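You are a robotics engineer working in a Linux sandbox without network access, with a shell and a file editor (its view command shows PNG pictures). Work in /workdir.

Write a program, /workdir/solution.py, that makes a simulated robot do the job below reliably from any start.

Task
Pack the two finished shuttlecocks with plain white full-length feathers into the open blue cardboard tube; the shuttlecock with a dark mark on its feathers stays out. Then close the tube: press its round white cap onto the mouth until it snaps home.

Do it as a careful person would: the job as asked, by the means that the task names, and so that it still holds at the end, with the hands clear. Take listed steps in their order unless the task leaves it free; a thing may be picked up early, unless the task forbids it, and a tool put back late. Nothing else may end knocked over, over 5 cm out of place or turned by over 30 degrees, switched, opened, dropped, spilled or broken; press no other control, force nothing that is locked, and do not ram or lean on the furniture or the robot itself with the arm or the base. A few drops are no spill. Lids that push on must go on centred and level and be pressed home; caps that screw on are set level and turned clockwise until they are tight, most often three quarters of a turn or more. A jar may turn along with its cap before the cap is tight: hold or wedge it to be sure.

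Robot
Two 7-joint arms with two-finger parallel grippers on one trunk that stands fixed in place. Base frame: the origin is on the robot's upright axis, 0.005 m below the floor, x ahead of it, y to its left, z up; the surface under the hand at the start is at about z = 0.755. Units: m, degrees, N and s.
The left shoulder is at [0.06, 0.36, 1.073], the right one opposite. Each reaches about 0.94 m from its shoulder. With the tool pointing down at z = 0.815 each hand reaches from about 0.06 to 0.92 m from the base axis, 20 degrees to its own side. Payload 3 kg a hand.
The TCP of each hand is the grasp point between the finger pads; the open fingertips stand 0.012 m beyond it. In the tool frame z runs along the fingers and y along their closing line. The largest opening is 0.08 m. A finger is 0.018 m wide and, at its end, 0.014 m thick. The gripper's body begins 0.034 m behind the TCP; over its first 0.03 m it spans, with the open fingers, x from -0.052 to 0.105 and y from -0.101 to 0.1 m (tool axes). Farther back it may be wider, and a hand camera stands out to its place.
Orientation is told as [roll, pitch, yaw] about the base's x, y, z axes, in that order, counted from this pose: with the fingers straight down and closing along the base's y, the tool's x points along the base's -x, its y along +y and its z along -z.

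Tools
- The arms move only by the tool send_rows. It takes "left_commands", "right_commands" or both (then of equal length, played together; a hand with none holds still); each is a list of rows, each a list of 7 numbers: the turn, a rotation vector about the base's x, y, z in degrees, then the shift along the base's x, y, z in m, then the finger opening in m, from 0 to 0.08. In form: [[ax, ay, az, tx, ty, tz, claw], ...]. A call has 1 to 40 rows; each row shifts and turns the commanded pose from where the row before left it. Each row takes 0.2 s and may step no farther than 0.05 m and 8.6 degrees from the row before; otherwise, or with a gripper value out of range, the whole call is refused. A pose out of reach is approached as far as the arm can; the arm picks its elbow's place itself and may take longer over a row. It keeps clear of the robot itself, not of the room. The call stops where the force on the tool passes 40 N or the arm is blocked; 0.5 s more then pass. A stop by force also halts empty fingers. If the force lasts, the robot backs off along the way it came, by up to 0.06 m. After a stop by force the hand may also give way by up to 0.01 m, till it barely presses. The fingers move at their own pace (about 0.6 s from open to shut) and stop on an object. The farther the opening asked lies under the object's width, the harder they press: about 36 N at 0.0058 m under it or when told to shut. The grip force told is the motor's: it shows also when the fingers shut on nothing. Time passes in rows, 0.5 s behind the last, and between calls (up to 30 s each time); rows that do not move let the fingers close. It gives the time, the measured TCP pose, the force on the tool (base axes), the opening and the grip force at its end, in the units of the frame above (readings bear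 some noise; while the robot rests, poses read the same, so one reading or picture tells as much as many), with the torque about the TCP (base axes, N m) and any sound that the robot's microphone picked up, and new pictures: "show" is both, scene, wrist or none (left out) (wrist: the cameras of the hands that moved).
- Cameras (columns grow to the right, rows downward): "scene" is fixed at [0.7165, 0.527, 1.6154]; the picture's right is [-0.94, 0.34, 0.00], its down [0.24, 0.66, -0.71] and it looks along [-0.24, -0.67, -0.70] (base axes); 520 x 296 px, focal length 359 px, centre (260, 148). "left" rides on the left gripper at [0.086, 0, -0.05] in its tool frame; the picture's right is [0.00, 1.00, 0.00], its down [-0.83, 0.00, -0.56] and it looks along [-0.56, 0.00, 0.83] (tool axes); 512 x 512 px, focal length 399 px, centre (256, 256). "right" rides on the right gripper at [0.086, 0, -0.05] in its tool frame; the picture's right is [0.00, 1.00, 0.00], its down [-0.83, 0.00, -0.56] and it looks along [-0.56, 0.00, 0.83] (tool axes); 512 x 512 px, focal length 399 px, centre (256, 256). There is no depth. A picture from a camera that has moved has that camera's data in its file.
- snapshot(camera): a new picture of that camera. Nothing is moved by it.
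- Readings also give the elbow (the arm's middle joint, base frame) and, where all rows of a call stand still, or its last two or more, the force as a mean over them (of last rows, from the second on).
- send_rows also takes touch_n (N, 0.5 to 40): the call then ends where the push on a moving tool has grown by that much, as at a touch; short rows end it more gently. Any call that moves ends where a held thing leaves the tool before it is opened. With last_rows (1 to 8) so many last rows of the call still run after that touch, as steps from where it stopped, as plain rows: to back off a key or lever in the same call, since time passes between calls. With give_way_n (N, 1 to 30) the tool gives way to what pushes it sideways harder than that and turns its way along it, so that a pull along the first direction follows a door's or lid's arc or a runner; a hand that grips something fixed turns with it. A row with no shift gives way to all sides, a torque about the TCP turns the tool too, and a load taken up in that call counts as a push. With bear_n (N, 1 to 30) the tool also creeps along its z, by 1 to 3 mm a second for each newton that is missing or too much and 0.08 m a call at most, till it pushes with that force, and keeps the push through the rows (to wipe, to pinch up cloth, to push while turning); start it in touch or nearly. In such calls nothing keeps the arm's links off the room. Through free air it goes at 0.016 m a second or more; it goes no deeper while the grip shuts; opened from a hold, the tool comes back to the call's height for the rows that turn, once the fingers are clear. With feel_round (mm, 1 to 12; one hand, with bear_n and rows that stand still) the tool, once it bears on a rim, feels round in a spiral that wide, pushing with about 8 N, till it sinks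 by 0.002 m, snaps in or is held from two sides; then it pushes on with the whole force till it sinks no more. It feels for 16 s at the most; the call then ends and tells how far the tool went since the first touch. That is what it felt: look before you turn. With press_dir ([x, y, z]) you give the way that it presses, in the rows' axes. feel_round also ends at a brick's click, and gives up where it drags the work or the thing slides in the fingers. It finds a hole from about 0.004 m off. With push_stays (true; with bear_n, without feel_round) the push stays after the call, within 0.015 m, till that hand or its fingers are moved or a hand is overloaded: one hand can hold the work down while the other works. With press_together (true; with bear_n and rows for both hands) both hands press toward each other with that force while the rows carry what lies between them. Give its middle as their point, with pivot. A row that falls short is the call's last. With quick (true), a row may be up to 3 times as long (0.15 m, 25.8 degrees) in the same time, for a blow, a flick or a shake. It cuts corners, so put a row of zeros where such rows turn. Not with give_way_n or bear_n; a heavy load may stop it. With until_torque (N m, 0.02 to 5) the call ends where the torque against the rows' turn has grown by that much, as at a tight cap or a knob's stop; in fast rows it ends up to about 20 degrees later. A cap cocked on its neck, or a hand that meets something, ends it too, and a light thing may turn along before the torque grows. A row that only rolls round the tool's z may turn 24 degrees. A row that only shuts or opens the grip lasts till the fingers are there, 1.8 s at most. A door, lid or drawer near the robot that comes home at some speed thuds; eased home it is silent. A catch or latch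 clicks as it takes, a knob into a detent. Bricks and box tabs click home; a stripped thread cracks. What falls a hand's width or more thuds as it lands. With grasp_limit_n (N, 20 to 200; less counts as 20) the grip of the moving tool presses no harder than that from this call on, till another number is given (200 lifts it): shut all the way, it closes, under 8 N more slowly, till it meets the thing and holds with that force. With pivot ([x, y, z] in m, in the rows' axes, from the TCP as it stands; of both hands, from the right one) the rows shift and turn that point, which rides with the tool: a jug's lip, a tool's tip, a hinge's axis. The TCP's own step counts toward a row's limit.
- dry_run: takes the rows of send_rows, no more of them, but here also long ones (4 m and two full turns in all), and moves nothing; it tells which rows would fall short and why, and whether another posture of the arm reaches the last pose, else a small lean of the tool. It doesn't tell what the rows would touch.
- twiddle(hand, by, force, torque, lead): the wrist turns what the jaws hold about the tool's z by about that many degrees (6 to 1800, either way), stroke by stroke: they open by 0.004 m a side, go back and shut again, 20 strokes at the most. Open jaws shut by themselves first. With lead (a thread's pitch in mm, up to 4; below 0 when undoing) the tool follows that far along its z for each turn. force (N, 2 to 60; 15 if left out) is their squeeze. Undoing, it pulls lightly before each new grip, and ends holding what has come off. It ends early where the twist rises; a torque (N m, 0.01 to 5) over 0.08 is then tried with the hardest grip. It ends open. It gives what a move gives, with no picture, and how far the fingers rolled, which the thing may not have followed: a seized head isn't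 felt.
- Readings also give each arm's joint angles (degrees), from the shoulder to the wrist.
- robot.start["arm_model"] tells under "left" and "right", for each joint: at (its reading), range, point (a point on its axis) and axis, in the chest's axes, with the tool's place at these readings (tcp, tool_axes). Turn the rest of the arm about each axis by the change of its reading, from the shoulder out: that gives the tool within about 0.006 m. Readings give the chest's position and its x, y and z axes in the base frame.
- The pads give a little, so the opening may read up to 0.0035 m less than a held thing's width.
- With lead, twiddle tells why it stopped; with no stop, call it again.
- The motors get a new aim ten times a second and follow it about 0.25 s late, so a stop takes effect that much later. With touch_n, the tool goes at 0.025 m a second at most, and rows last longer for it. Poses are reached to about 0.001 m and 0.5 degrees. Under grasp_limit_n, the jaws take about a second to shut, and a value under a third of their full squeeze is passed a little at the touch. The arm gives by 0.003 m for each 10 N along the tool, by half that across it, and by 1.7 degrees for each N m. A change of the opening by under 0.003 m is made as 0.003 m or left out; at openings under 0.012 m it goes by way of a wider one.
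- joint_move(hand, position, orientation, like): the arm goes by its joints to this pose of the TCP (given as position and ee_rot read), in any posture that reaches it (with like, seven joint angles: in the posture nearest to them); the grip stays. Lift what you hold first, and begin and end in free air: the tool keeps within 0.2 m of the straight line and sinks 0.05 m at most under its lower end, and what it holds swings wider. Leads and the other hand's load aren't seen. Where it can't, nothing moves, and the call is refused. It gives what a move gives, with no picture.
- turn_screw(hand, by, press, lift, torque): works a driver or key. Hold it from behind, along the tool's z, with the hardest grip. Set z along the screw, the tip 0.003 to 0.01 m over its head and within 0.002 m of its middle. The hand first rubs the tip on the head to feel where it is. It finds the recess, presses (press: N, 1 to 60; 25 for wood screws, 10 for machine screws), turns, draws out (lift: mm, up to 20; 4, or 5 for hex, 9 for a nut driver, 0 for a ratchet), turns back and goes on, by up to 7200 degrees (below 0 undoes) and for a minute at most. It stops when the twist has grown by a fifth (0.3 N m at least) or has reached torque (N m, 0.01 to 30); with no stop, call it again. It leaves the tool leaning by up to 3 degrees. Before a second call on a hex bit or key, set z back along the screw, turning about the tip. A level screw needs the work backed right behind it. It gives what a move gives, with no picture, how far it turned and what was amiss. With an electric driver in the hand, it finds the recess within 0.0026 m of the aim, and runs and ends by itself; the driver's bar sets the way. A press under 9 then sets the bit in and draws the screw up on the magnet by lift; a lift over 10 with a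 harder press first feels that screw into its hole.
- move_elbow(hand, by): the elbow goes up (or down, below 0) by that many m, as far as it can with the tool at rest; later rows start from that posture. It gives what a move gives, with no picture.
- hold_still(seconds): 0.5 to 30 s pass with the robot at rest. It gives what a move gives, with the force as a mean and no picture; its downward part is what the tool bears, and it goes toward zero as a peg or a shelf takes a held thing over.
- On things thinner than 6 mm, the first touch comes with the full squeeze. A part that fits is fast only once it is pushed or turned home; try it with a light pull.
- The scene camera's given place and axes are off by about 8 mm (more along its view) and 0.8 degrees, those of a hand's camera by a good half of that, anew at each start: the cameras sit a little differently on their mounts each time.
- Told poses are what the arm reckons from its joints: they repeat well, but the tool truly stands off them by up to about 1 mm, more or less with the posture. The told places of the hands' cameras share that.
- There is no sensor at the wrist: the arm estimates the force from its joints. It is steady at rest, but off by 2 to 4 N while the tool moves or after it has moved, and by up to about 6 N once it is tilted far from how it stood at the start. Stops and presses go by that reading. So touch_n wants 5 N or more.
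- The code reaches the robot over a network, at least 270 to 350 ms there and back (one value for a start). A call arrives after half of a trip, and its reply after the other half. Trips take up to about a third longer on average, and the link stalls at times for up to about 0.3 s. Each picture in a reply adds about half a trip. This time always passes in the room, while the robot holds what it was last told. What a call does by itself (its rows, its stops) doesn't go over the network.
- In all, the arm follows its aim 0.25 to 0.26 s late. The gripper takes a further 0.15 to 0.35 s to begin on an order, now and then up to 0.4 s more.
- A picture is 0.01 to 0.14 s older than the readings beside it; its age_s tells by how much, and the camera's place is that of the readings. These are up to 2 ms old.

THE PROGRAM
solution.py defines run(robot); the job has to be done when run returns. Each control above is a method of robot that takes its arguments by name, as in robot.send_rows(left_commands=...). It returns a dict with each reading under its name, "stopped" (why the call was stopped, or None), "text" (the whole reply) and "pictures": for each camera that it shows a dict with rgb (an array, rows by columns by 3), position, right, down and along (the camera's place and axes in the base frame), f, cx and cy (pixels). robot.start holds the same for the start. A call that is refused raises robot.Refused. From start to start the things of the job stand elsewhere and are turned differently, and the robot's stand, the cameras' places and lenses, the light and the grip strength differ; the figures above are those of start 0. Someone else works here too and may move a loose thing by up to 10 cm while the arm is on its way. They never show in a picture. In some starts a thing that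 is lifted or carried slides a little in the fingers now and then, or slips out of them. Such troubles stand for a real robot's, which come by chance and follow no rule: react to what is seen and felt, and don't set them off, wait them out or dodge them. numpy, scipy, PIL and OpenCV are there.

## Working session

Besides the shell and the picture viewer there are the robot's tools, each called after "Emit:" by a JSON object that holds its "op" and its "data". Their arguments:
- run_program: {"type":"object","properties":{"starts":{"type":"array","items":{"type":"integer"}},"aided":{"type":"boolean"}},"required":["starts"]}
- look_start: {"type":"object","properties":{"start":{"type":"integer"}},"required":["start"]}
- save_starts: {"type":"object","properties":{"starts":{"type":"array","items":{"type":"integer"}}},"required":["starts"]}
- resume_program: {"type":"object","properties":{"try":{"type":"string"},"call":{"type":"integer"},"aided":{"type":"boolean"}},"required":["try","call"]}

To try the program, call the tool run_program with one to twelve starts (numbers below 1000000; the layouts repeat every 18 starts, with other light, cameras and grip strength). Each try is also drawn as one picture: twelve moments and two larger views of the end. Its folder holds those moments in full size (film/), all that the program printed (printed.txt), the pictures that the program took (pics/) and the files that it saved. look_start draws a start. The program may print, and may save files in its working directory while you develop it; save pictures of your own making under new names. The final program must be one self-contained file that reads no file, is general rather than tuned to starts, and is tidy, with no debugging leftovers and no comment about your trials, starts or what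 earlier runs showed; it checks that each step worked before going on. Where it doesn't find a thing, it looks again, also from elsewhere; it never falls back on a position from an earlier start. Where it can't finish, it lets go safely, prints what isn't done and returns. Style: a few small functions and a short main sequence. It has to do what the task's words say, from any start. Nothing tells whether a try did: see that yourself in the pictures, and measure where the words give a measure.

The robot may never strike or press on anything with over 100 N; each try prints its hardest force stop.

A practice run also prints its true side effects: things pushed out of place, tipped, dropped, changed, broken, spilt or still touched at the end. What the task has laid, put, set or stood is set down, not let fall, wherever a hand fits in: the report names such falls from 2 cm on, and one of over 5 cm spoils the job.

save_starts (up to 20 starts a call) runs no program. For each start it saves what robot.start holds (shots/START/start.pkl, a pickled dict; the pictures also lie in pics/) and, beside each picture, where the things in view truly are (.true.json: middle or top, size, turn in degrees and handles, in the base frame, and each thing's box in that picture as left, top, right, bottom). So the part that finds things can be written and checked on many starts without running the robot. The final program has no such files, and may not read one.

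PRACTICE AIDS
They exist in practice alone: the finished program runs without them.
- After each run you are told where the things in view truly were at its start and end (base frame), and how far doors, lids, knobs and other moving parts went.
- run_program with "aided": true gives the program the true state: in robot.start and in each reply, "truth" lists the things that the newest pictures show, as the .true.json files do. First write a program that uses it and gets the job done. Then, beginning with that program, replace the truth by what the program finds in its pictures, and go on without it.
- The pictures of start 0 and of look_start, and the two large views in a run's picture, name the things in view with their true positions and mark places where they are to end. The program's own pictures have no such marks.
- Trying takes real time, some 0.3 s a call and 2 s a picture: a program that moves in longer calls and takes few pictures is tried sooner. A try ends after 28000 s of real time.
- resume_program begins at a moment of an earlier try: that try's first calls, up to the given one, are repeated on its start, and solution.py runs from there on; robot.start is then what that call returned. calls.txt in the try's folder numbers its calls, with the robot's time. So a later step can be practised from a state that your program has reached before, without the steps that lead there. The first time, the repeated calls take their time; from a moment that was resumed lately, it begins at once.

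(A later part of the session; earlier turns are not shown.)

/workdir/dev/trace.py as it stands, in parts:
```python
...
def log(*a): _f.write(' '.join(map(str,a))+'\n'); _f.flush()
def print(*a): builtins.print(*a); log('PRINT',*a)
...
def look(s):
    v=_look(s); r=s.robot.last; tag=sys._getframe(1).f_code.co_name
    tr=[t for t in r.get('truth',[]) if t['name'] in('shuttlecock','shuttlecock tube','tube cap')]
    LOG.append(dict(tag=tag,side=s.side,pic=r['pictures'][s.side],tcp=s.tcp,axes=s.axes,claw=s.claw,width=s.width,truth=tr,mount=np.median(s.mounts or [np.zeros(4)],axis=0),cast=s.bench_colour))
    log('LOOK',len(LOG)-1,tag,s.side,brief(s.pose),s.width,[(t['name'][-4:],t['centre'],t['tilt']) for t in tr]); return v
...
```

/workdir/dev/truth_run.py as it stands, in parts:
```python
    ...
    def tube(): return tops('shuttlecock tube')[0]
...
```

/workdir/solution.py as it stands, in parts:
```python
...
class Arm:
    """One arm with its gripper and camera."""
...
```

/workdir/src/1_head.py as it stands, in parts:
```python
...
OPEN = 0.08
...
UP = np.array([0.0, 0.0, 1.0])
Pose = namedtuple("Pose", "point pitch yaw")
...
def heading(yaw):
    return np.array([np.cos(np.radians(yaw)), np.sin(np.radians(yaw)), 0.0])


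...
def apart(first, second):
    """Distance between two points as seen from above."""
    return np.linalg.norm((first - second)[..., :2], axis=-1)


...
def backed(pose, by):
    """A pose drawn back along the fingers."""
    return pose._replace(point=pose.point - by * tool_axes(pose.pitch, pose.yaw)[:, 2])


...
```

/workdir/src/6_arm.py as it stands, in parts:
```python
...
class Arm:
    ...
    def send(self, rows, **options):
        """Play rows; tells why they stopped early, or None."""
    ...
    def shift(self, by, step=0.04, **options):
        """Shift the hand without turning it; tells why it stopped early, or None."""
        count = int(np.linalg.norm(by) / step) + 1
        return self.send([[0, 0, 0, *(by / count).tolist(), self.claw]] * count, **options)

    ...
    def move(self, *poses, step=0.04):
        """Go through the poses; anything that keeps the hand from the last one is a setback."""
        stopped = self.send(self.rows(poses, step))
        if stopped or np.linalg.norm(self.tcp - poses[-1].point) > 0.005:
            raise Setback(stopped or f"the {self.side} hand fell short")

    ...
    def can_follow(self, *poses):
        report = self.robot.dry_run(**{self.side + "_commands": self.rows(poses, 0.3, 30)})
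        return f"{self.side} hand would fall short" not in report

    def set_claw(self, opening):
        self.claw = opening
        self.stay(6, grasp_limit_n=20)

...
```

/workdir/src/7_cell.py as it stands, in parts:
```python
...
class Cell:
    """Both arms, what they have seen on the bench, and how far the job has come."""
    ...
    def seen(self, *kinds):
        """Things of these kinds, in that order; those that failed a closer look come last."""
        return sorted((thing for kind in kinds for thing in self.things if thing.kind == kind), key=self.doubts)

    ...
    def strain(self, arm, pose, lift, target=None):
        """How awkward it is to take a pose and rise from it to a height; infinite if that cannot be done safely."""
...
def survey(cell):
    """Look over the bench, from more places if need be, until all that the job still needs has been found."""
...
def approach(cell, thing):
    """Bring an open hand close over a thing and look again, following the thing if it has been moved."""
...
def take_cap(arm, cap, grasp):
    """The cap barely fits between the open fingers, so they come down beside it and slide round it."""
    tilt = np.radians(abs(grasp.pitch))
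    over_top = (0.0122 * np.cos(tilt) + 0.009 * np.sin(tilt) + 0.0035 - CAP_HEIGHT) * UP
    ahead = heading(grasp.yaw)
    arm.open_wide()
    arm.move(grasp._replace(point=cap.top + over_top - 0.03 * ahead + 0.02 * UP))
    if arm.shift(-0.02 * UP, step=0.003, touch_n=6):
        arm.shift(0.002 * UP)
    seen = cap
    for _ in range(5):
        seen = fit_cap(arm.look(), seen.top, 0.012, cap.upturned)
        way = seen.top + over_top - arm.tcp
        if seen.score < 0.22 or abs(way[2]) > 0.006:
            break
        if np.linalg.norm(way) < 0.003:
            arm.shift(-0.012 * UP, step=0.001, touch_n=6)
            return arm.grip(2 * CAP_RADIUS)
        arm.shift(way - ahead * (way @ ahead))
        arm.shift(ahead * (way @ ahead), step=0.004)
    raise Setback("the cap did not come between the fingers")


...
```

View /workdir/dev/m.png

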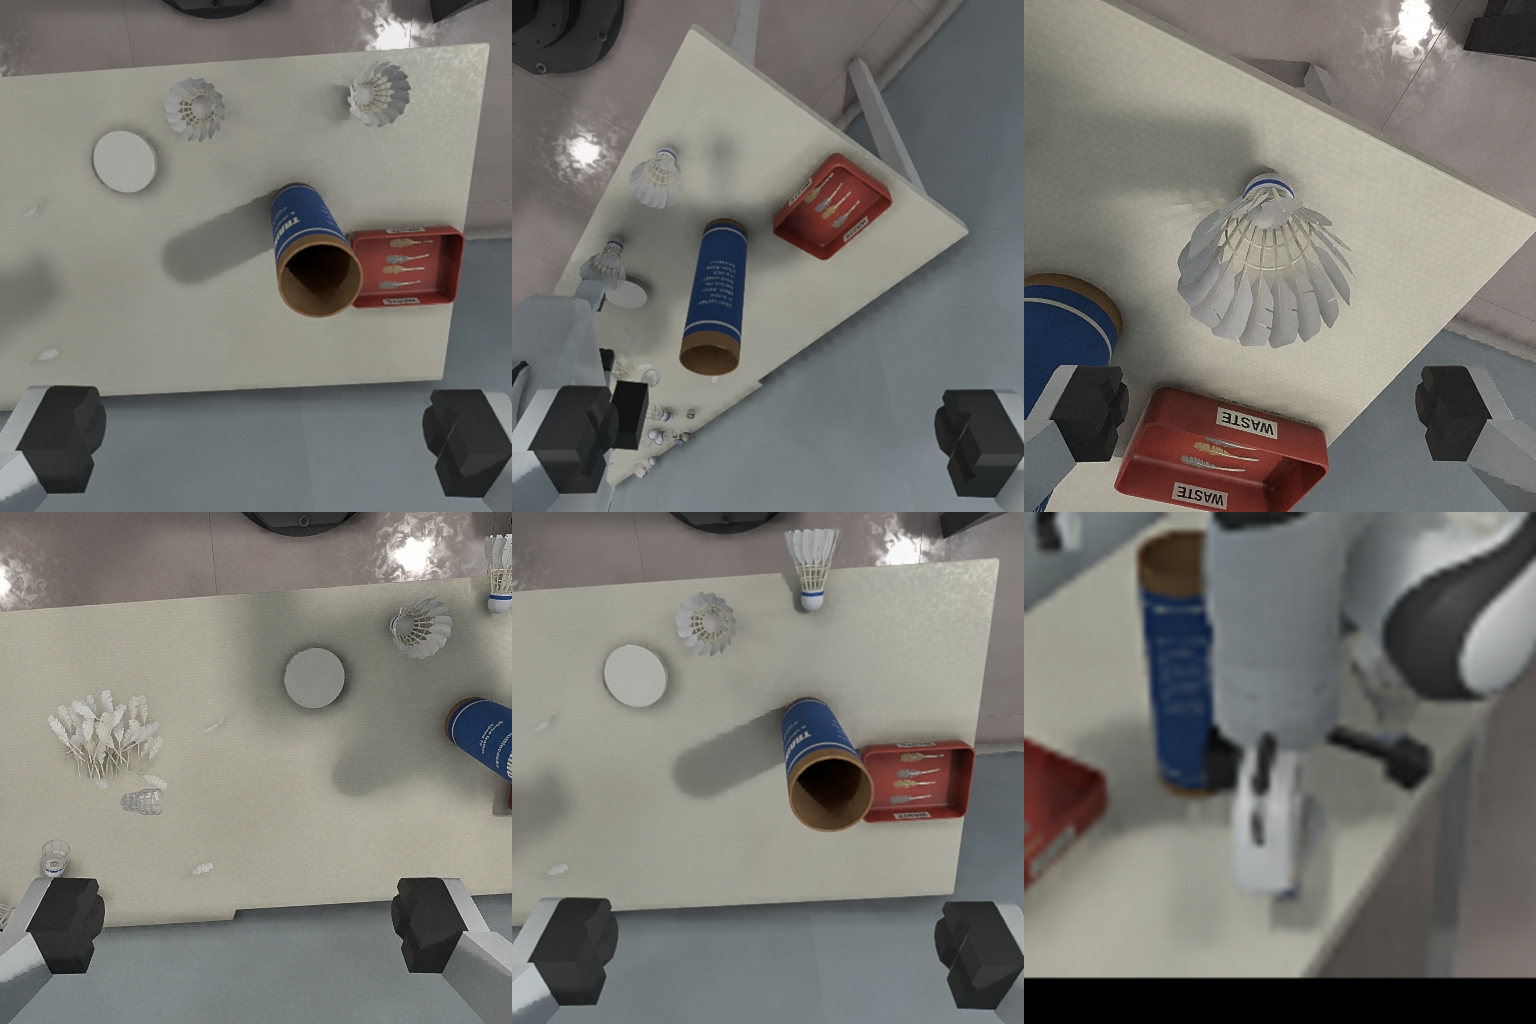

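```bash
cd /workdir; cp solution.py final_v1.py; cat src/*.py dev/trace.py > solution.py; cat >> solution.py <<'EOF'
MOST_SETBACKS=1
_sc=Arm.set_claw
def sc(s,o):
    s.look(); _sc(s,o); log('CLAW',o,s.width,s.reply[s.side+'_grasp_force'],s.reply[s.side+'_wrist_force']); s.look()
Arm.set_claw=sc
EOF
```

```text
(no output)
```

Emit:
{"op": "run_program", "data": {"starts": [2000], "aided": true}}

```text
start 2000: the program ran to its end; ended at 173 s after 103 calls; force stops 0; side effects: none; picture: runs/049_start2000/film.png
truly, at the start (base frame, m): shuttlecock middle [0.43, 0.256, 0.789], turned 131.0 degrees; shuttlecock tube middle [0.578, 0.183, 0.861], turned -19.0 degrees; shuttlecock middle [0.448, 0.06, 0.789], turned 173.0 degrees
truly, at the end (base frame, m): shuttlecock tube middle [0.579, 0.183, 0.861], turned -19.0 degrees; tube cap middle [0.579, 0.183, 0.973], turned -73.0 degrees
Done: the plain shuttlecocks are in the tube and the cap has snapped home.
```

```bash
cd /workdir; grep -v '^   [ft]' runs/049_start2000/log.txt | head -20 | cut -c1-330; cat > solution.py <<'EOF'
def run(robot):
    def show(r): print(r['t'],r['right_position'],r['right_ee_rot'],r['right_width'],r['right_grasp_force'],r['right_wrist_force'],r.get('stopped'))
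    def snap():
        r=robot.snapshot(camera='right'); print([(t['centre'],t['tilt']) for t in r.get('truth',[]) if t['name']=='shuttlecock'])
    show(robot.start); print(robot.start['text'][:200]); snap()
    show(robot.send_rows(right_commands=[[0,0,0,0,0,0,0.045]]*3)); snap()
    show(robot.send_rows(right_commands=[[0,0,0,0,0,0,0.08]]*6)); snap()
EOF
```

```text
LOOK 0 survey left P([500.6, 129.9, 1220.0],12,0) 0.08 [('cock', [0.43, 0.256, 0.789], 0), ('tube', [0.578, 0.183, 0.861], 0), ('cock', [0.448, 0.06, 0.789], 0)]
LOOK 1 survey right P([499.2, -128.5, 1220.3],12,0) 0.08 [('cock', [0.43, 0.256, 0.789], 0), ('tube', [0.578, 0.183, 0.861], 0), ('cock', [0.448, 0.06, 0.789], 0)]
LOOK 2 inspect_tube right P([558.3, 153.8, 1092.1],-15,46) 0.08 [('cock', [0.43, 0.256, 0.789], 0), ('tube', [0.578, 0.183, 0.861], 0), ('cock', [0.448, 0.06, 0.789], 0), (' cap', [0.516, -0.045, 0.753], 0)]
   see_tube -> [<tube [578.4, 182.7, 976.7] ax[-0.01, -0.0] 0.94>, None, True]
   survey -> [<cap [513.1, -44.4, 760.7] ax[0.0, 0.0] 0.94>, <standing [427.2, 256.9, 831.7] ax[0.0, 0.0] 0.94>, <standing [445.4, 60.0, 831.7] ax[0.0, 0.0] 0.92>]
None dry_run ['every row is in reach']
   plan -> [right, P([427.2, 256.9, 826.7],0,29), P([578.4, 182.7, 991.7],0,26)]
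LOOK 3 approach left P([419.3, 490.8, 1200.1],-10,-50) 0.08 [('cock', [0.43, 0.256, 0.789], 0), ('tube', [0.578, 0.183, 0.861], 0), ('cock', [0.448, 0.06, 0.789], 0), (' cap', [0.516, -0.045, 0.753], 0)]
LOOK 4 approach right P([426.3, 257.4, 886.9],0,29) 0.08 [('cock', [0.43, 0.256, 0.789], 0), ('tube', [0.578, 0.183, 0.861], 0), ('cock', [0.448, 0.06, 0.789], 0), (' cap', [0.516, -0.045, 0.753], 0)]
   approach -> [right, <standing [431.2, 256.4, 831.7] ax[0.0, 0.0] 1.10>, P([431.2, 256.4, 826.7],0,29), P([578.4, 182.7, 991.7],0,26)]
LOOK 5 sc right P([431.1, 256.1, 826.5],0,29) 0.08 [('cock', [0.43, 0.256, 0.789], 0), ('tube', [0.578, 0.183, 0.861], 0), ('cock', [0.448, 0.06, 0.789], 0), (' cap', [0.516, -0.045, 0.753], 0)]
CLAW 0.045 0.0664 20.0 [0.6, 0.8, 2.0]
LOOK 6 sc right P([431.3, 256.0, 826.7],0,29) 0.0664 [('cock', [0.431, 0.256, 0.789], 0), ('tube', [0.578, 0.183, 0.861], 0), ('cock', [0.448, 0.06, 0.789], 0), (' cap', [0.516, -0.045, 0.753], 0)]
LOOK 7 carry_to_tube right P([578.4, 183.2, 1077.1],0,26) 0.0664 [('cock', [0.578, 0.183, 1.039], 0), ('tube', [0.578, 0.183, 0.861], 0), ('cock', [0.448, 0.06, 0.789], 0), (' cap', [0.516, -0.045, 0.753], 0)]
   carry_to_tube -> P([578.2, 182.9, 1076.7],0,26)
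LOOK 8 sc right P([578.1, 182.8, 995.5],-0,26) 0.0664 [('cock', [0.577, 0.183, 0.958], 1), ('tube', [0.578, 0.183, 0.861], 0), ('cock', [0.448, 0.06, 0.789], 0), (' cap', [0.516, -0.045, 0.753], 0)]
CLAW 0.08 0.08 0.0 [-1.9, 1.1, 0.3]
LOOK 9 sc right P([578.0, 182.8, 995.4],-0,26) 0.08 [('cock', [0.573, 0.182, 0.793], 8), ('tube', [0.578, 0.183, 0.861], 0), ('cock', [0.448, 0.06, 0.789], 0), (' cap', [0.516, -0.045, 0.753], 0)]
LOOK 10 look_at_mouth right P([548.0, 167.9, 1049.0],-25,26) 0.08 [('cock', [0.573, 0.182, 0.793], 8), ('tube', [0.578, 0.183, 0.861], 0), ('cock', [0.448, 0.06, 0.789], 0), (' cap', [0.516, -0.045, 0.753], 0)]
   see_tube -> [<tube [578.2, 182.8, 976.8] ax[-0.01, -0.0] 0.97>, None, True]
```

Emit:
{"op": "resume_program", "data": {"try": "048_start2000", "call": 15, "aided": true}}

```text
start 2000: the program ran to its end; ended at 36 s after 5 calls; force stops 0; side effects: none; picture: runs/050_start2000/film.png
truly, at the start (base frame, m): shuttlecock middle [0.43, 0.256, 0.789], turned 131.0 degrees; shuttlecock tube middle [0.578, 0.183, 0.861], turned -19.0 degrees; shuttlecock middle [0.448, 0.06, 0.789], turned 173.0 degrees
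truly, at the end (base frame, m): shuttlecock middle [0.391, 0.179, 0.764], turned -81.0 degrees; shuttlecock tube middle [0.578, 0.183, 0.861], turned -19.0 degrees; shuttlecock middle [0.448, 0.06, 0.789], turned 173.0 degrees; spoilt feather middle [0.624, 0.349, 0.753], turned -86.0 degrees; spoilt feather middle [0.649, 0.347, 0.753], turned -83.0 degrees; waste tray middle [0.658, 0.336, 0.764], turned -86.0 degrees; spoilt feather middle [0.666, 0.344, 0.753], turned -86.0 degrees; spoilt feather middle [0.69, 0.342, 0.753], turned -83.0 degrees; tube cap middle [0.516, -0.045, 0.753], turned -86.0 degrees
30.0 [0.4316, 0.2549, 0.8262] [-0.3, 0.3, 29.2] 0.0449 0.0 [0.6, 0.2, 1.3] None
t: 30.0
left_position: [0.4202, 0.4899, 1.1999]
left_ee_rot: [-0.2, -9.9, -50.3]
left_wrist_force: [-0.4, -0.4, -3.0]
left_mean force: [-0.29, -0.36, -2.98]
left_ft_torque: [0.01, 0.0, 0.06]
left_widt
[([0.391, 0.179, 0.765], 80), ([0.448, 0.06, 0.789], 0)]
31.9 [0.4316, 0.2549, 0.8263] [-0.3, 0.3, 29.2] 0.0449 0.1 [0.7, 0.1, 1.3] None
[([0.391, 0.179, 0.764], 80), ([0.448, 0.06, 0.789], 0)]
34.9 [0.4316, 0.2549, 0.8263] [-0.3, 0.3, 29.2] 0.08 0.0 [0.6, 0.2, 1.3] None
[([0.391, 0.179, 0.764], 80), ([0.448, 0.06, 0.789], 0)]
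```

```bash
cd /workdir; cat > solution.py <<'EOF'
def run(robot):
    def show(r): print(r['t'],r['right_position'],r['right_ee_rot'],r['right_width'],r['right_grasp_force'],r['right_wrist_force'],r.get('stopped'),[x for x in r['text'].split('\n') if not x.startswith(('left','right','chest','truth','t:'))])
    def snap():
        r=robot.snapshot(camera='right'); print([(t['centre'],t['tilt']) for t in r.get('truth',[]) if t['name']=='shuttlecock'])
    show(robot.start); snap()
    show(robot.send_rows(right_commands=[[0,0,0,0,0,0,0.045]]*6,grasp_limit_n=20)); snap()
EOF
```

```text
(no output)
```

Emit:
{"op": "resume_program", "data": {"try": "048_start2000", "call": 14, "aided": true}}

```text
start 2000: the program ran to its end; ended at 31 s after 3 calls; force stops 0; side effects: shuttle is still touched; picture: runs/051_start2000/film.png
truly, at the start (base frame, m): shuttlecock middle [0.43, 0.256, 0.789], turned 131.0 degrees; shuttlecock tube middle [0.578, 0.183, 0.861], turned -19.0 degrees; shuttlecock middle [0.448, 0.06, 0.789], turned 173.0 degrees
truly, at the end (base frame, m): shuttlecock middle [0.433, 0.252, 0.789], turned 130.0 degrees; shuttlecock tube middle [0.578, 0.183, 0.861], turned -19.0 degrees; shuttlecock middle [0.448, 0.06, 0.789], turned 173.0 degrees; spoilt feather middle [0.624, 0.349, 0.753], turned -86.0 degrees; spoilt feather middle [0.649, 0.347, 0.753], turned -83.0 degrees; waste tray middle [0.658, 0.336, 0.764], turned -86.0 degrees; spoilt feather middle [0.666, 0.344, 0.753], turned -86.0 degrees; spoilt feather middle [0.69, 0.342, 0.753], turned -83.0 degrees; tube cap middle [0.516, -0.045, 0.753], turned -86.0 degrees
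26.7 [0.431, 0.2552, 0.8262] [-0.3, 0.2, 29.2] 0.08 0.0 [0.4, -0.7, 1.2] None []
[([0.43, 0.256, 0.789], 0), ([0.448, 0.06, 0.789], 0)]
29.9 [0.4315, 0.2548, 0.8261] [-0.3, 0.3, 29.2] 0.0661 19.8 [0.7, 0.2, 1.3] None []
[([0.433, 0.252, 0.789], 5), ([0.448, 0.06, 0.789], 0)]
```

```bash
cd /workdir; cat > dev/gripstat.py <<'EOF'


def run(robot):
    import json
    f=open('grips.txt','w'); cell=Cell(robot); survey(cell)
    rng=np.random.default_rng(int(abs(cell.tube.top[0])*1e6))
    def truth(arm,near):
        r=robot.snapshot(camera=arm.side)
        ts=[t for t in r['truth'] if t['name']=='shuttlecock']
        return min(ts,key=lambda t:apart(np.array(t['centre']),near)) if ts else dict(centre=[0,0,0],tilt=99)
    n=0
    for sh in cell.seen('standing'):
        try: arm,sh,grasp,_=approach(cell,min(cell.seen('standing'),key=lambda s:apart(s.top,sh.top)))
        except Exception as e: print(repr(e)); continue
        t=truth(arm,sh.top)
        while n<N and t['tilt']<4 and apart(np.array(t['centre']),sh.top)<0.03:
            v=VARIANTS[n%len(VARIANTS)]; n+=1
            top=np.array(t['centre'])+0.0425*UP
            off=np.append(rng.normal(0,SIGMA,2),0)
            g=Pose(top-v[1]*UP+off,grasp.pitch,grasp.yaw+rng.uniform(-11,11))
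            arm.move(backed(g,0.03)); arm.move(g,step=0.015)
            if v[2]=='direct': arm.set_claw(0.045)
            if v[2]=='shut': arm.set_claw(0.0)
            if v[2]=='near': arm.set_claw(0.06)
            if v[2]=='staged': arm.set_claw(0.072); arm.set_claw(0.06)
            if v[2]=='ramp':
                arm.send([[0]*6+[c] for c in (0.076,0.076,0.072,0.072,0.069,0.069,0.066,0.066,0.063,0.063)],grasp_limit_n=20); arm.set_claw(0.045)
            w=arm.width; a=truth(arm,top); arm.set_claw(OPEN); b=truth(arm,top)
            f.write(json.dumps(dict(v=v[0],off=(np.array([off@heading(g.yaw),off@heading(g.yaw+90)])*1e3).round(1).tolist(),pitch=float(g.pitch),yaw=float(g.yaw),w=w,t=t,a=a,b=b))+'\n'); f.flush()
            t=b
        arm.move(backed(arm.pose,0.06))
    print(n)
EOF
cat src/*.py dev/gripstat.py > solution.py; cat >> solution.py <<'EOF'
N=60; SIGMA=0.001
VARIANTS=[('A',0.005,'direct'),('B',0.005,'ramp'),('C',0.0,'direct'),('D',-0.004,'direct')]
EOF
```

```text
(no output)
```

Emit:
{"op": "run_program", "data": {"starts": [2000,2001,2005,2011], "aided": true}}

```text
start 2000: the program ran to its end; ended at 481 s after 317 calls; force stops 0; side effects: none; picture: runs/052_start2000/film.png
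truly, at the start (base frame, m): shuttlecock middle [0.43, 0.256, 0.789], turned 131.0 degrees; shuttlecock tube middle [0.578, 0.183, 0.861], turned -19.0 degrees; shuttlecock middle [0.448, 0.06, 0.789], turned 173.0 degrees
truly, at the end (base frame, m): shuttlecock middle [0.428, 0.267, 0.768], turned -164.0 degrees; shuttlecock tube middle [0.578, 0.183, 0.861], turned -19.0 degrees; shuttlecock middle [0.445, 0.011, 0.768], turned 174.0 degrees; tube cap middle [0.516, -0.045, 0.753], turned -86.0 degrees; feather middle [0.582, -0.179, 0.748], turned -50.0 degrees; spoilt feather middle [0.649, 0.347, 0.753], turned -83.0 degrees; waste tray middle [0.658, 0.336, 0.764], turned -86.0 degrees; spoilt feather middle [0.666, 0.344, 0.753], turned -86.0 degrees; feather middle [0.575, -0.28, 0.748], turned -178.0 degrees; feather middle [0.602, -0.287, 0.754], turned 126.0 degrees; spoilt feather middle [0.69, 0.342, 0.753], turned -83.0 degrees; feather middle [0.574, -0.296, 0.749], turned 171.0 degrees; feather middle [0.63, -0.276, 0.749], turned 146.0 degrees; feather middle [0.601, -0.296, 0.756], turned 125.0 degrees; feather middle [0.627, -0.288, 0.75], turned 140.0 degrees; feather middle [0.607, -0.293, 0.751], turned -180.0 degrees
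47

start 2001: the program ran to its end; ended at 613 s after 399 calls; force stops 0; side effects: none; picture: runs/052_start2001/film.png
truly, at the start (base frame, m): shuttlecock middle [0.483, 0.223, 0.783], turned -126.0 degrees; shuttlecock tube middle [0.656, -0.078, 0.856], turned -131.0 degrees; shuttlecock middle [0.496, 0.063, 0.783], turned -26.0 degrees
truly, at the end (base frame, m): shuttlecock middle [0.481, 0.227, 0.783], turned -125.0 degrees; shuttlecock tube middle [0.656, -0.078, 0.856], turned -131.0 degrees; shuttlecock middle [0.492, 0.032, 0.762], turned -15.0 degrees; spoilt feather middle [0.65, 0.262, 0.747], turned -90.0 degrees; spoilt feather middle [0.675, 0.258, 0.747], turned -87.0 degrees; waste tray middle [0.683, 0.247, 0.758], turned -90.0 degrees; spoilt feather middle [0.692, 0.254, 0.747], turned -90.0 degrees; spoilt feather middle [0.715, 0.25, 0.747], turned -87.0 degrees; tube cap middle [0.516, -0.124, 0.748], turned -90.0 degrees
60

start 2005: the program ran to its end; ended at 190 s after 118 calls; force stops 0; side effects: none; picture: runs/052_start2005/film.png
truly, at the start (base frame, m): shuttlecock middle [0.436, 0.275, 0.795], turned 155.0 degrees; shuttlecock tube middle [0.622, 0.153, 0.867], turned -113.0 degrees; shuttlecock middle [0.434, 0.036, 0.795], turned 52.0 degrees
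truly, at the end (base frame, m): shuttlecock middle [0.468, 0.232, 0.774], turned -170.0 degrees; shuttlecock tube middle [0.622, 0.153, 0.867], turned -113.0 degrees; shuttlecock middle [0.441, 0.087, 0.774], turned 17.0 degrees; spoilt feather middle [0.784, 0.304, 0.759], turned -81.0 degrees; waste tray middle [0.793, 0.294, 0.77], turned -84.0 degrees; spoilt feather middle [0.801, 0.302, 0.759], turned -84.0 degrees; spoilt feather middle [0.825, 0.3, 0.759], turned -81.0 degrees; tube cap middle [0.661, -0.091, 0.759], turned -84.0 degrees
15

start 2011: the program ran to its end; ended at 415 s after 267 calls; force stops 0; side effects: none; picture: runs/052_start2011/film.png
truly, at the start (base frame, m): shuttlecock middle [0.489, 0.102, 0.796], turned -60.0 degrees; shuttlecock tube middle [0.606, 0.185, 0.869], turned 69.0 degrees; shuttlecock middle [0.477, 0.217, 0.796], turned 160.0 degrees; tube cap middle [0.675, -0.049, 0.761], turned -86.0 degrees
truly, at the end (base frame, m): shuttlecock middle [0.516, 0.053, 0.775], turned -55.0 degrees; shuttlecock tube middle [0.606, 0.185, 0.869], turned 69.0 degrees; shuttlecock middle [0.474, 0.206, 0.796], turned 159.0 degrees; tube cap middle [0.675, -0.049, 0.761], turned -86.0 degrees; waste tray middle [0.821, 0.332, 0.771], turned -86.0 degrees; feather middle [0.572, -0.194, 0.756], turned -50.0 degrees
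39
```

```bash
cd /workdir; cat > dev/gs.py <<'EOF'
import sys,glob,json,numpy as np,collections
R=collections.defaultdict(list)
for p in sys.argv[1:]:
  for d in sorted(glob.glob(p)):
    for l in open(d+'/grips.txt'):
        o=json.loads(l); o['d']=d[-4:]; R[o['v']].append(o)
for v,L in sorted(R.items()):
    t=np.array([o['a']['tilt'] for o in L]); w=np.array([o['w'] for o in L])
    print(v,len(L),'tilt hist',np.bincount(np.minimum(t,8).astype(int)),'w',np.percentile(w,[0,10,50,90,100]),'fell',sum(o['b']['tilt']>10 for o in L))
    for o in L:
        if o['a']['tilt']>=5 or o['b']['tilt']>10: print('   ',o['d'],o['off'],round(o['pitch']),o['w'],o['a']['tilt'],o['b']['tilt'],(1e3*np.subtract(o['a']['centre'],o['t']['centre'])).round())
EOF
python3 dev/gs.py 'runs/052_*'; head -1 runs/052_start2000/grips.txt | cut -c1-500
```

```text
A 41 tilt hist [19 22] w [0.0643 0.0653 0.0664 0.0673 0.0676] fell 0
B 41 tilt hist [14 22  2  1  0  0  0  0  2] w [0.0447 0.0647 0.0661 0.067  0.0673] fell 2
    2000 [0.9, -0.6] 0 0.0626 17 74 [  6. -11.  -1.]
    2001 [-0.8, -2.8] 0 0.0447 74 74 [ -5. -31. -21.]
C 41 tilt hist [19 20  1  0  0  1] w [0.0643 0.0649 0.0659 0.0666 0.0667] fell 0
    2000 [1.9, -0.1] 0 0.0659 5 10 [2. 4. 0.]
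D 38 tilt hist [15 21  1  0  1] w [0.0645  0.06497 0.0658  0.0664  0.0667 ] fell 0
{"v": "A", "off": [-0.9, -1.6], "pitch": 0.0, "yaw": 34.2575333744219, "w": 0.0664, "t": {"name": "shuttlecock", "centre": [0.43, 0.256, 0.789], "size": [0.065, 0.065, 0.085], "yaw": 131.0, "tilt": 0, "foot_top_z": [0.746, 0.831]}, "a": {"name": "shuttlecock", "centre": [0.431, 0.256, 0.789], "size": [0.065, 0.065, 0.085], "yaw": 131.0, "tilt": 1, "foot_top_z": [0.746, 0.832]}, "b": {"name": "shuttlecock", "centre": [0.43, 0.257, 0.789], "size": [0.065, 0.065, 0.085], "yaw": 131.0, "tilt": 0, "f
```

```bash
cd /workdir; python3 - <<'EOF'
import glob,json,numpy as np
for d in sorted(glob.glob('runs/052_*')):
    L=[json.loads(l) for l in open(d+'/grips.txt')]
    for k,o in enumerate(L):
        if o['b']['tilt']>=2 or o['a']['tilt']>=2:
            print(d[-4:],k,o['v'],o['off'],round(o['pitch']),round(o['yaw']),'rel',round((o['yaw']-o['t']['yaw'])%22.5,1),o['w'],o['a']['tilt'],o['b']['tilt'],(1e3*np.subtract(o['a']['centre'],o['t']['centre'])).round(),(1e3*np.subtract(o['b']['centre'],o['t']['centre'])).round())
A=[json.loads(l) for d in sorted(glob.glob('runs/052_*')) for l in open(d+'/grips.txt')]
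for per in (22.5,30,45,36,60):
    r=np.array([((o['yaw']-o['a']['yaw'])%per,o['w']) for o in A if o['w']>0.063])
    X=np.column_stack([np.ones(len(r)),np.cos(r[:,0]/per*2*np.pi),np.sin(r[:,0]/per*2*np.pi)])
    c,res,*_=np.linalg.lstsq(X,r[:,1]*1e3,rcond=None); print(per,c.round(2),np.sqrt(res/len(r)))
EOF
```

```text
2000 9 B [0.9, -0.6] 0 36 rel 17.7 0.0626 17 74 [  6. -11.  -1.] [ -2.  10. -21.]
2000 21 B [-0.6, 1.1] 0 -24 rel 5.8 0.067 2 1 [0. 0. 0.] [ 0. -1.  0.]
2000 31 D [0.2, 1.9] 0 -12 rel 18.0 0.0653 4 0 [-1.  0.  0.] [-2. -3.  0.]
2000 37 B [0.3, 2.8] 0 -23 rel 7.3 0.0672 2 1 [1. 2. 0.] [0. 2. 0.]
2000 46 C [1.9, -0.1] 0 -28 rel 2.7 0.0659 5 10 [2. 4. 0.] [2. 0. 0.]
2001 33 B [-0.8, -2.8] 0 -9 rel 16.7 0.0447 74 74 [ -5. -31. -21.] [ -5. -31. -21.]
2005 6 C [-1.7, -1.2] 0 -18 rel 20.0 0.066 1 2 [0. 0. 0.] [0. 2. 0.]
2005 10 C [2.3, -0.3] 0 -20 rel 17.5 0.0665 1 5 [0. 0. 0.] [1. 3. 0.]
2005 14 C [-1.8, 0.6] -5 36 rel 15.7 0.0644 2 6 [0. 1. 0.] [ 2. -2.  0.]
2011 3 D [0.2, -0.5] 0 35 rel 5.4 0.0655 2 6 [ 1. -1.  0.] [ 2. -3.  0.]
2011 37 B [0.4, -3.6] 0 -16 rel 5.3 0.0658 3 0 [-1. -2.  0.] [0. 0. 0.]
2011 38 C [1.9, 0.5] 0 -17 rel 4.1 0.0653 0 4 [0. 0. 0.] [-1. -3.  0.]
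22.5 [65.94 -0.47  0.13] [0.65226392]
30 [ 6.595e+01 -9.700e-01  1.000e-02] [0.34378077]
45 [ 6.6e+01 -4.7e-01 -2.0e-02] [0.6617683]
36 [ 6.602e+01 -5.300e-01 -6.000e-02] [0.63476792]
60 [65.99 -0.24  0.07] [0.71434821]
```

```bash
cd /workdir; sed -i 's/^    print(n)$/    print(n); a=cell.arms[0]; cell.withdraw(a)\n    for a in cell.arms: a.move(a.pose._replace(pitch=-70,yaw=0)); a.look()/' dev/gripstat.py; cat src/*.py dev/gripstat.py > solution.py; cat >> solution.py <<'EOF'
N=80; SIGMA=0.0008
VARIANTS=[('A',0.005,'direct'),('S',0.005,'shut'),('E',0.009,'direct'),('F',0.014,'direct')]
EOF
```

```text
(no output)
```

Emit:
{"op": "run_program", "data": {"starts": [2000,2001,2002,2003,2004,2005,2006,2011], "aided": true}}

```text
start 2000: the program ran to its end; ended at 765 s after 508 calls; force stops 0; side effects: none; picture: runs/053_start2000/film.png
truly, at the start (base frame, m): shuttlecock middle [0.43, 0.256, 0.789], turned 131.0 degrees; shuttlecock tube middle [0.578, 0.183, 0.861], turned -19.0 degrees; shuttlecock middle [0.448, 0.06, 0.789], turned 173.0 degrees
truly, at the end (base frame, m): shuttlecock middle [0.425, 0.264, 0.789], turned 128.0 degrees; shuttlecock tube middle [0.578, 0.183, 0.861], turned -19.0 degrees; shuttlecock middle [0.448, 0.06, 0.789], turned 173.0 degrees
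80

start 2001: the program ran to its end; ended at 776 s after 509 calls; force stops 0; side effects: none; picture: runs/053_start2001/film.png
truly, at the start (base frame, m): shuttlecock middle [0.483, 0.223, 0.783], turned -126.0 degrees; shuttlecock tube middle [0.656, -0.078, 0.856], turned -131.0 degrees; shuttlecock middle [0.496, 0.063, 0.783], turned -26.0 degrees
truly, at the end (base frame, m): shuttlecock middle [0.483, 0.223, 0.783], turned -126.0 degrees; shuttlecock tube middle [0.656, -0.078, 0.856], turned -131.0 degrees; shuttlecock middle [0.499, 0.067, 0.783], turned -23.0 degrees
80

start 2002: the program ran to its end; ended at 732 s after 508 calls; force stops 0; side effects: none; picture: runs/053_start2002/film.png
truly, at the start (base frame, m): shuttlecock middle [0.598, 0.12, 0.783], turned 12.0 degrees; shuttlecock tube middle [0.644, -0.099, 0.856], turned 175.0 degrees; shuttlecock middle [0.517, 0.024, 0.783], turned -101.0 degrees
truly, at the end (base frame, m): shuttlecock middle [0.598, 0.12, 0.783], turned 12.0 degrees; shuttlecock tube middle [0.644, -0.099, 0.856], turned 175.0 degrees; shuttlecock middle [0.517, 0.02, 0.783], turned -102.0 degrees
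80

start 2003: the program ran to its end; ended at 747 s after 507 calls; force stops 0; side effects: none; picture: runs/053_start2003/film.png
truly, at the start (base frame, m): shuttlecock middle [0.53, 0.206, 0.783], turned -69.0 degrees; shuttlecock tube middle [0.754, -0.218, 0.856], turned 20.0 degrees; shuttlecock middle [0.455, -0.095, 0.783], turned -147.0 degrees
truly, at the end (base frame, m): shuttlecock middle [0.531, 0.206, 0.783], turned -68.0 degrees; shuttlecock tube middle [0.754, -0.218, 0.856], turned 20.0 degrees; shuttlecock middle [0.497, -0.047, 0.762], turned 110.0 degrees
80

start 2004: the program ran to its end; ended at 798 s after 507 calls; force stops 0; side effects: none; picture: runs/053_start2004/film.png
truly, at the start (base frame, m): shuttlecock middle [0.699, 0.107, 0.792], turned -1.0 degrees; shuttlecock tube middle [0.796, -0.057, 0.864], turned -74.0 degrees; shuttlecock middle [0.512, -0.083, 0.792], turned 140.0 degrees
truly, at the end (base frame, m): shuttlecock middle [0.699, 0.107, 0.792], turned -1.0 degrees; shuttlecock tube middle [0.796, -0.057, 0.864], turned -74.0 degrees; shuttlecock middle [0.514, -0.086, 0.792], turned 140.0 degrees
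80

start 2005: the program ran to its end; ended at 759 s after 509 calls; force stops 0; side effects: none; picture: runs/053_start2005/film.png
truly, at the start (base frame, m): shuttlecock middle [0.436, 0.275, 0.795], turned 155.0 degrees; shuttlecock tube middle [0.622, 0.153, 0.867], turned -113.0 degrees; shuttlecock middle [0.434, 0.036, 0.795], turned 52.0 degrees
truly, at the end (base frame, m): shuttlecock tube middle [0.622, 0.153, 0.867], turned -113.0 degrees
80

start 2006: the program ran to its end; ended at 762 s after 508 calls; force stops 0; side effects: none; picture: runs/053_start2006/film.png
truly, at the start (base frame, m): shuttlecock middle [0.537, 0.093, 0.798], turned -155.0 degrees; shuttlecock tube middle [0.774, 0.032, 0.87], turned -48.0 degrees; shuttlecock middle [0.63, 0.125, 0.798], turned 177.0 degrees; tube cap middle [0.562, -0.121, 0.762], turned -91.0 degrees
truly, at the end (base frame, m): shuttlecock middle [0.537, 0.092, 0.798], turned -155.0 degrees; shuttlecock tube middle [0.774, 0.032, 0.87], turned -48.0 degrees; shuttlecock middle [0.63, 0.125, 0.798], turned 177.0 degrees
80

start 2011: the program ran to its end; ended at 777 s after 508 calls; force stops 0; side effects: none; picture: runs/053_start2011/film.png
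truly, at the start (base frame, m): shuttlecock middle [0.489, 0.102, 0.796], turned -60.0 degrees; shuttlecock tube middle [0.606, 0.185, 0.869], turned 69.0 degrees; shuttlecock middle [0.477, 0.217, 0.796], turned 160.0 degrees; tube cap middle [0.675, -0.049, 0.761], turned -86.0 degrees
truly, at the end (base frame, m): shuttlecock middle [0.496, 0.089, 0.796], turned -60.0 degrees; shuttlecock tube middle [0.606, 0.185, 0.869], turned 69.0 degrees; shuttlecock middle [0.477, 0.217, 0.796], turned 160.0 degrees
80
```

```bash
cd /workdir; python3 dev/gs.py 'runs/053_*'
```

```text
A 160 tilt hist [78 75  5  1  0  0  0  0  1] w [0.064   0.06509 0.0661  0.06681 0.0674 ] fell 1
    2003 [-0.1, 1.2] 0 0.064 15 74 [-3. 11.  0.]
E 160 tilt hist [89 67  4] w [0.0623  0.0633  0.06455 0.0655  0.0662 ] fell 0
F 160 tilt hist [90 67  3] w [0.0591  0.05999 0.0611  0.0619  0.0626 ] fell 0
S 160 tilt hist [73 76  9  1  0  1] w [0.0643 0.0651 0.0661 0.067  0.0676] fell 0
    2005 [-0.4, -0.5] 0 0.066 5 10 [-2. -4.  0.]
```

```bash
cd /workdir; python3 - <<'EOF'
p='dev/gripstat.py'; s=open(p).read()
s=s.replace("""            arm.move(backed(g,0.03)); arm""","""            for _ in range(5):
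                h=g._replace(pitch=-rng.uniform(0,45)*(rng.random()<0.6))
                if cell.strain(arm,h,h.point[2]+0.05,sh)<np.inf and cell.strain(arm,backed(h,0.03),h.point[2]+0.05,sh)<np.inf and arm.can_follow(backed(h,0.03),h): g=h; break
            arm.move(backed(arm.pose,0.03),backed(g,0.03)); arm""")
s=s.replace("""            w=arm.width; a=truth(arm,top); arm.set_claw""","""            w=arm.width; arm.shift(0.03*UP); a=truth(arm,top); a['w2']=arm.width; arm.move(g,step=0.015); arm.set_claw""")
open(p,'w').write(s)
EOF
cat src/*.py dev/gripstat.py > solution.py; cat >> solution.py <<'EOF'
N=90; SIGMA=0.001
VARIANTS=[('E',0.009,'direct'),('G',0.012,'direct')]
EOF
```

```text
(no output)
```

Emit:
{"op": "run_program", "data": {"starts": [2000,2001,2003,2005,2007,2008,2009,2010], "aided": true}}

```text
start 2000: the program ran to its end; ended at 1157 s after 838 calls; force stops 0; side effects: none; picture: runs/054_start2000/film.png
truly, at the start (base frame, m): shuttlecock middle [0.43, 0.256, 0.789], turned 131.0 degrees; shuttlecock tube middle [0.578, 0.183, 0.861], turned -19.0 degrees; shuttlecock middle [0.448, 0.06, 0.789], turned 173.0 degrees
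truly, at the end (base frame, m): shuttlecock middle [0.419, 0.284, 0.789], turned 131.0 degrees; shuttlecock tube middle [0.578, 0.183, 0.861], turned -19.0 degrees; shuttlecock middle [0.452, 0.055, 0.789], turned 172.0 degrees
90

start 2001: the program crashed; ended at 808 s after 567 calls; force stops 0; side effects: none; picture: runs/054_start2001/film.png
truly, at the start (base frame, m): shuttlecock middle [0.483, 0.223, 0.783], turned -126.0 degrees; shuttlecock tube middle [0.656, -0.078, 0.856], turned -131.0 degrees; shuttlecock middle [0.496, 0.063, 0.783], turned -26.0 degrees
truly, at the end (base frame, m): shuttlecock middle [0.483, 0.223, 0.783], turned -126.0 degrees; shuttlecock tube middle [0.656, -0.078, 0.856], turned -131.0 degrees; shuttlecock middle [0.496, 0.063, 0.783], turned -18.0 degrees; tube cap middle [0.516, -0.124, 0.748], turned -90.0 degrees; spoilt feather middle [0.65, 0.262, 0.747], turned -90.0 degrees; spoilt feather middle [0.675, 0.258, 0.747], turned -87.0 degrees; waste tray middle [0.683, 0.247, 0.758], turned -90.0 degrees; spoilt feather middle [0.692, 0.254, 0.747], turned -90.0 degrees; spoilt feather middle [0.715, 0.25, 0.747], turned -87.0 degrees; feather middle [0.565, -0.262, 0.743], turned -54.0 degrees; feather middle [0.551, -0.363, 0.743], turned 178.0 degrees; feather middle [0.578, -0.371, 0.749], turned 122.0 degrees; feather middle [0.607, -0.362, 0.743], turned 142.0 degrees
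Traceback (most recent call last):
  File "solution.py", line 1090, in run
    arm.move(backed(arm.pose,0.03),backed(g,0.03)); arm.move(g,step=0.015)
                                                    ~~~~~~~~^^^^^^^^^^^^^^
  File "solution.py", line 583, in move
    raise Setback(stopped or f"the {self.side} hand fell short")
<run_path>.Setback: the left hand fell short

start 2003: the program ran to its end; ended at 1129 s after 837 calls; force stops 0; side effects: none; picture: runs/054_start2003/film.png
truly, at the start (base frame, m): shuttlecock middle [0.53, 0.206, 0.783], turned -69.0 degrees; shuttlecock tube middle [0.754, -0.218, 0.856], turned 20.0 degrees; shuttlecock middle [0.455, -0.095, 0.783], turned -147.0 degrees
truly, at the end (base frame, m): shuttlecock middle [0.53, 0.206, 0.783], turned -69.0 degrees; shuttlecock tube middle [0.754, -0.218, 0.856], turned 20.0 degrees; shuttlecock middle [0.446, -0.075, 0.783], turned -141.0 degrees
90

start 2005: the program ran to its end; ended at 1143 s after 839 calls; force stops 0; side effects: none; picture: runs/054_start2005/film.png
truly, at the start (base frame, m): shuttlecock middle [0.436, 0.275, 0.795], turned 155.0 degrees; shuttlecock tube middle [0.622, 0.153, 0.867], turned -113.0 degrees; shuttlecock middle [0.434, 0.036, 0.795], turned 52.0 degrees
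truly, at the end (base frame, m): shuttlecock tube middle [0.622, 0.153, 0.867], turned -113.0 degrees; shuttlecock middle [0.438, 0.006, 0.795], turned 47.0 degrees
90

start 2007: the program ran to its end; ended at 1150 s after 838 calls; force stops 0; side effects: none; picture: runs/054_start2007/film.png
truly, at the start (base frame, m): shuttlecock middle [0.412, 0.118, 0.801], turned 152.0 degrees; shuttlecock tube middle [0.821, 0.02, 0.874], turned -93.0 degrees; shuttlecock middle [0.514, 0.205, 0.801], turned -21.0 degrees
truly, at the end (base frame, m): shuttlecock middle [0.407, 0.128, 0.801], turned 158.0 degrees; shuttlecock tube middle [0.821, 0.02, 0.874], turned -93.0 degrees; shuttlecock middle [0.514, 0.205, 0.801], turned -21.0 degrees
90

start 2008: the program crashed; ended at 271 s after 179 calls; force stops 0; side effects: none; picture: runs/054_start2008/film.png
truly, at the start (base frame, m): shuttlecock middle [0.701, 0.312, 0.8], turned 29.0 degrees; shuttlecock tube middle [0.658, 0.115, 0.872], turned 115.0 degrees; shuttlecock middle [0.693, 0.218, 0.8], turned 95.0 degrees
truly, at the end (base frame, m): shuttlecock middle [0.672, 0.275, 0.778], turned 43.0 degrees; shuttlecock tube middle [0.658, 0.115, 0.872], turned 116.0 degrees; shuttlecock middle [0.697, 0.22, 0.8], turned 86.0 degrees; spoilt feather middle [0.786, 0.275, 0.764], turned -93.0 degrees; spoilt feather middle [0.81, 0.27, 0.764], turned -90.0 degrees; waste tray middle [0.818, 0.259, 0.775], turned -93.0 degrees; spoilt feather middle [0.827, 0.265, 0.764], turned -93.0 degrees; spoilt feather middle [0.851, 0.26, 0.764], turned -90.0 degrees; tube cap middle [0.631, -0.103, 0.764], turned -93.0 degrees; feather middle [0.501, -0.413, 0.776],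 turned 172.0 degrees; feather middle [0.497, -0.447, 0.769], turned -143.0 degrees; feather middle [0.525, -0.413, 0.777], turned -178.0 degrees; feather middle [0.507, -0.446, 0.769], turned -148.0 degrees; feather middle [0.473, -0.401, 0.768], turned -125.0 degrees; feather middle [0.505, -0.422, 0.77], turned 123.0 degrees; feather middle [0.502, -0.395, 0.775], turned 154.0 degrees
Traceback (most recent call last):
  File "solution.py", line 1090, in run
    arm.move(backed(arm.pose,0.03),backed(g,0.03)); arm.move(g,step=0.015)
                                                    ~~~~~~~~^^^^^^^^^^^^^^
  File "solution.py", line 583, in move
    raise Setback(stopped or f"the {self.side} hand fell short")
<run_path>.Setback: stopped in row 3 (left hand): the arm was blocked; the commanded pose is now the measured one

start 2009: the program ran to its end; ended at 1169 s after 838 calls; force stops 0; side effects: none; picture: runs/054_start2009/film.png
truly, at the start (base frame, m): shuttlecock middle [0.575, 0.201, 0.797], turned -56.0 degrees; shuttlecock tube middle [0.792, 0.061, 0.87], turned -125.0 degrees; shuttlecock middle [0.446, 0.012, 0.797], turned 171.0 degrees
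truly, at the end (base frame, m): shuttlecock middle [0.575, 0.201, 0.797], turned -56.0 degrees; shuttlecock tube middle [0.792, 0.061, 0.87], turned -125.0 degrees; shuttlecock middle [0.446, 0.013, 0.797], turned 178.0 degrees
90

start 2010: the program ran to its end; ended at 1206 s after 837 calls; force stops 0; side effects: none; picture: runs/054_start2010/film.png
truly, at the start (base frame, m): shuttlecock middle [0.648, 0.025, 0.793], turned 66.0 degrees; shuttlecock tube middle [0.71, -0.107, 0.865], turned -30.0 degrees; shuttlecock middle [0.573, -0.08, 0.793], turned 63.0 degrees
truly, at the end (base frame, m): shuttlecock middle [0.651, 0.025, 0.793], turned 66.0 degrees; shuttlecock tube middle [0.71, -0.107, 0.865], turned -30.0 degrees; shuttlecock middle [0.571, -0.05, 0.793], turned 61.0 degrees
90
```

```bash
cd /workdir; python3 dev/gs.py 'runs/054_*'; python3 - <<'EOF'
import glob,json,numpy as np
A=[json.loads(l) for d in sorted(glob.glob('runs/054_*')) for l in open(d+'/grips.txt')]
for v in 'EG':
  for lo,hi in ((-1,1),(-15,-1),(-30,-15),(-46,-30)):
    L=[o for o in A if o['v']==v and lo<o['pitch']<=hi]
    if L: print(v,lo,hi,len(L),np.bincount([min(8,o['a']['tilt']) for o in L]),'w',np.percentile([o['w'] for o in L],[0,50,100]),'dw',np.percentile([o['a']['w2']-o['w'] for o in L],[0,50,100]).round(4),'dz',np.percentile([o['a']['centre'][2]-o['t']['centre'][2] for o in L],[0,50,100]).round(3))
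EOF
```

```text
E 311 tilt hist [142 151  17   0   0   0   0   0   1] w [0.0527 0.0632 0.0645 0.0655 0.0665] fell 1
    2008 [2.6, 1.1] -42 0.0527 74 74 [-28. -38. -21.]
G 309 tilt hist [125 163  20   1] w [0.0603 0.0613 0.0626 0.0635 0.0649] fell 0
E -1 1 134 [65 63  6] w [0.0622 0.0643 0.066 ] dw [-0.0004  0.      0.    ] dz [0.029 0.03  0.032]
E -15 -1 62 [27 32  3] w [0.0629 0.0644 0.0658] dw [-0.0003  0.      0.    ] dz [0.03  0.03  0.031]
E -30 -15 68 [36 31  1] w [0.0635  0.06475 0.0659 ] dw [0. 0. 0.] dz [0.029 0.03  0.031]
E -46 -30 47 [14 25  7  0  0  0  0  0  1] w [0.0527 0.0651 0.0665] dw [-0.008  0.     0.   ] dz [-0.021  0.03   0.032]
G -1 1 139 [59 74  6] w [0.0603 0.0624 0.064 ] dw [-0.0004  0.      0.    ] dz [0.029 0.03  0.031]
G -15 -1 63 [26 31  6] w [0.0609 0.0625 0.0638] dw [-0.0003  0.      0.    ] dz [0.029 0.03  0.031]
G -30 -15 57 [24 28  5] w [0.0612 0.0625 0.0649] dw [0. 0. 0.] dz [0.029 0.03  0.031]
G -46 -30 50 [16 30  3  1] w [0.0621  0.06335 0.0647 ] dw [-0.0002  0.      0.    ] dz [0.029 0.03  0.031]
```

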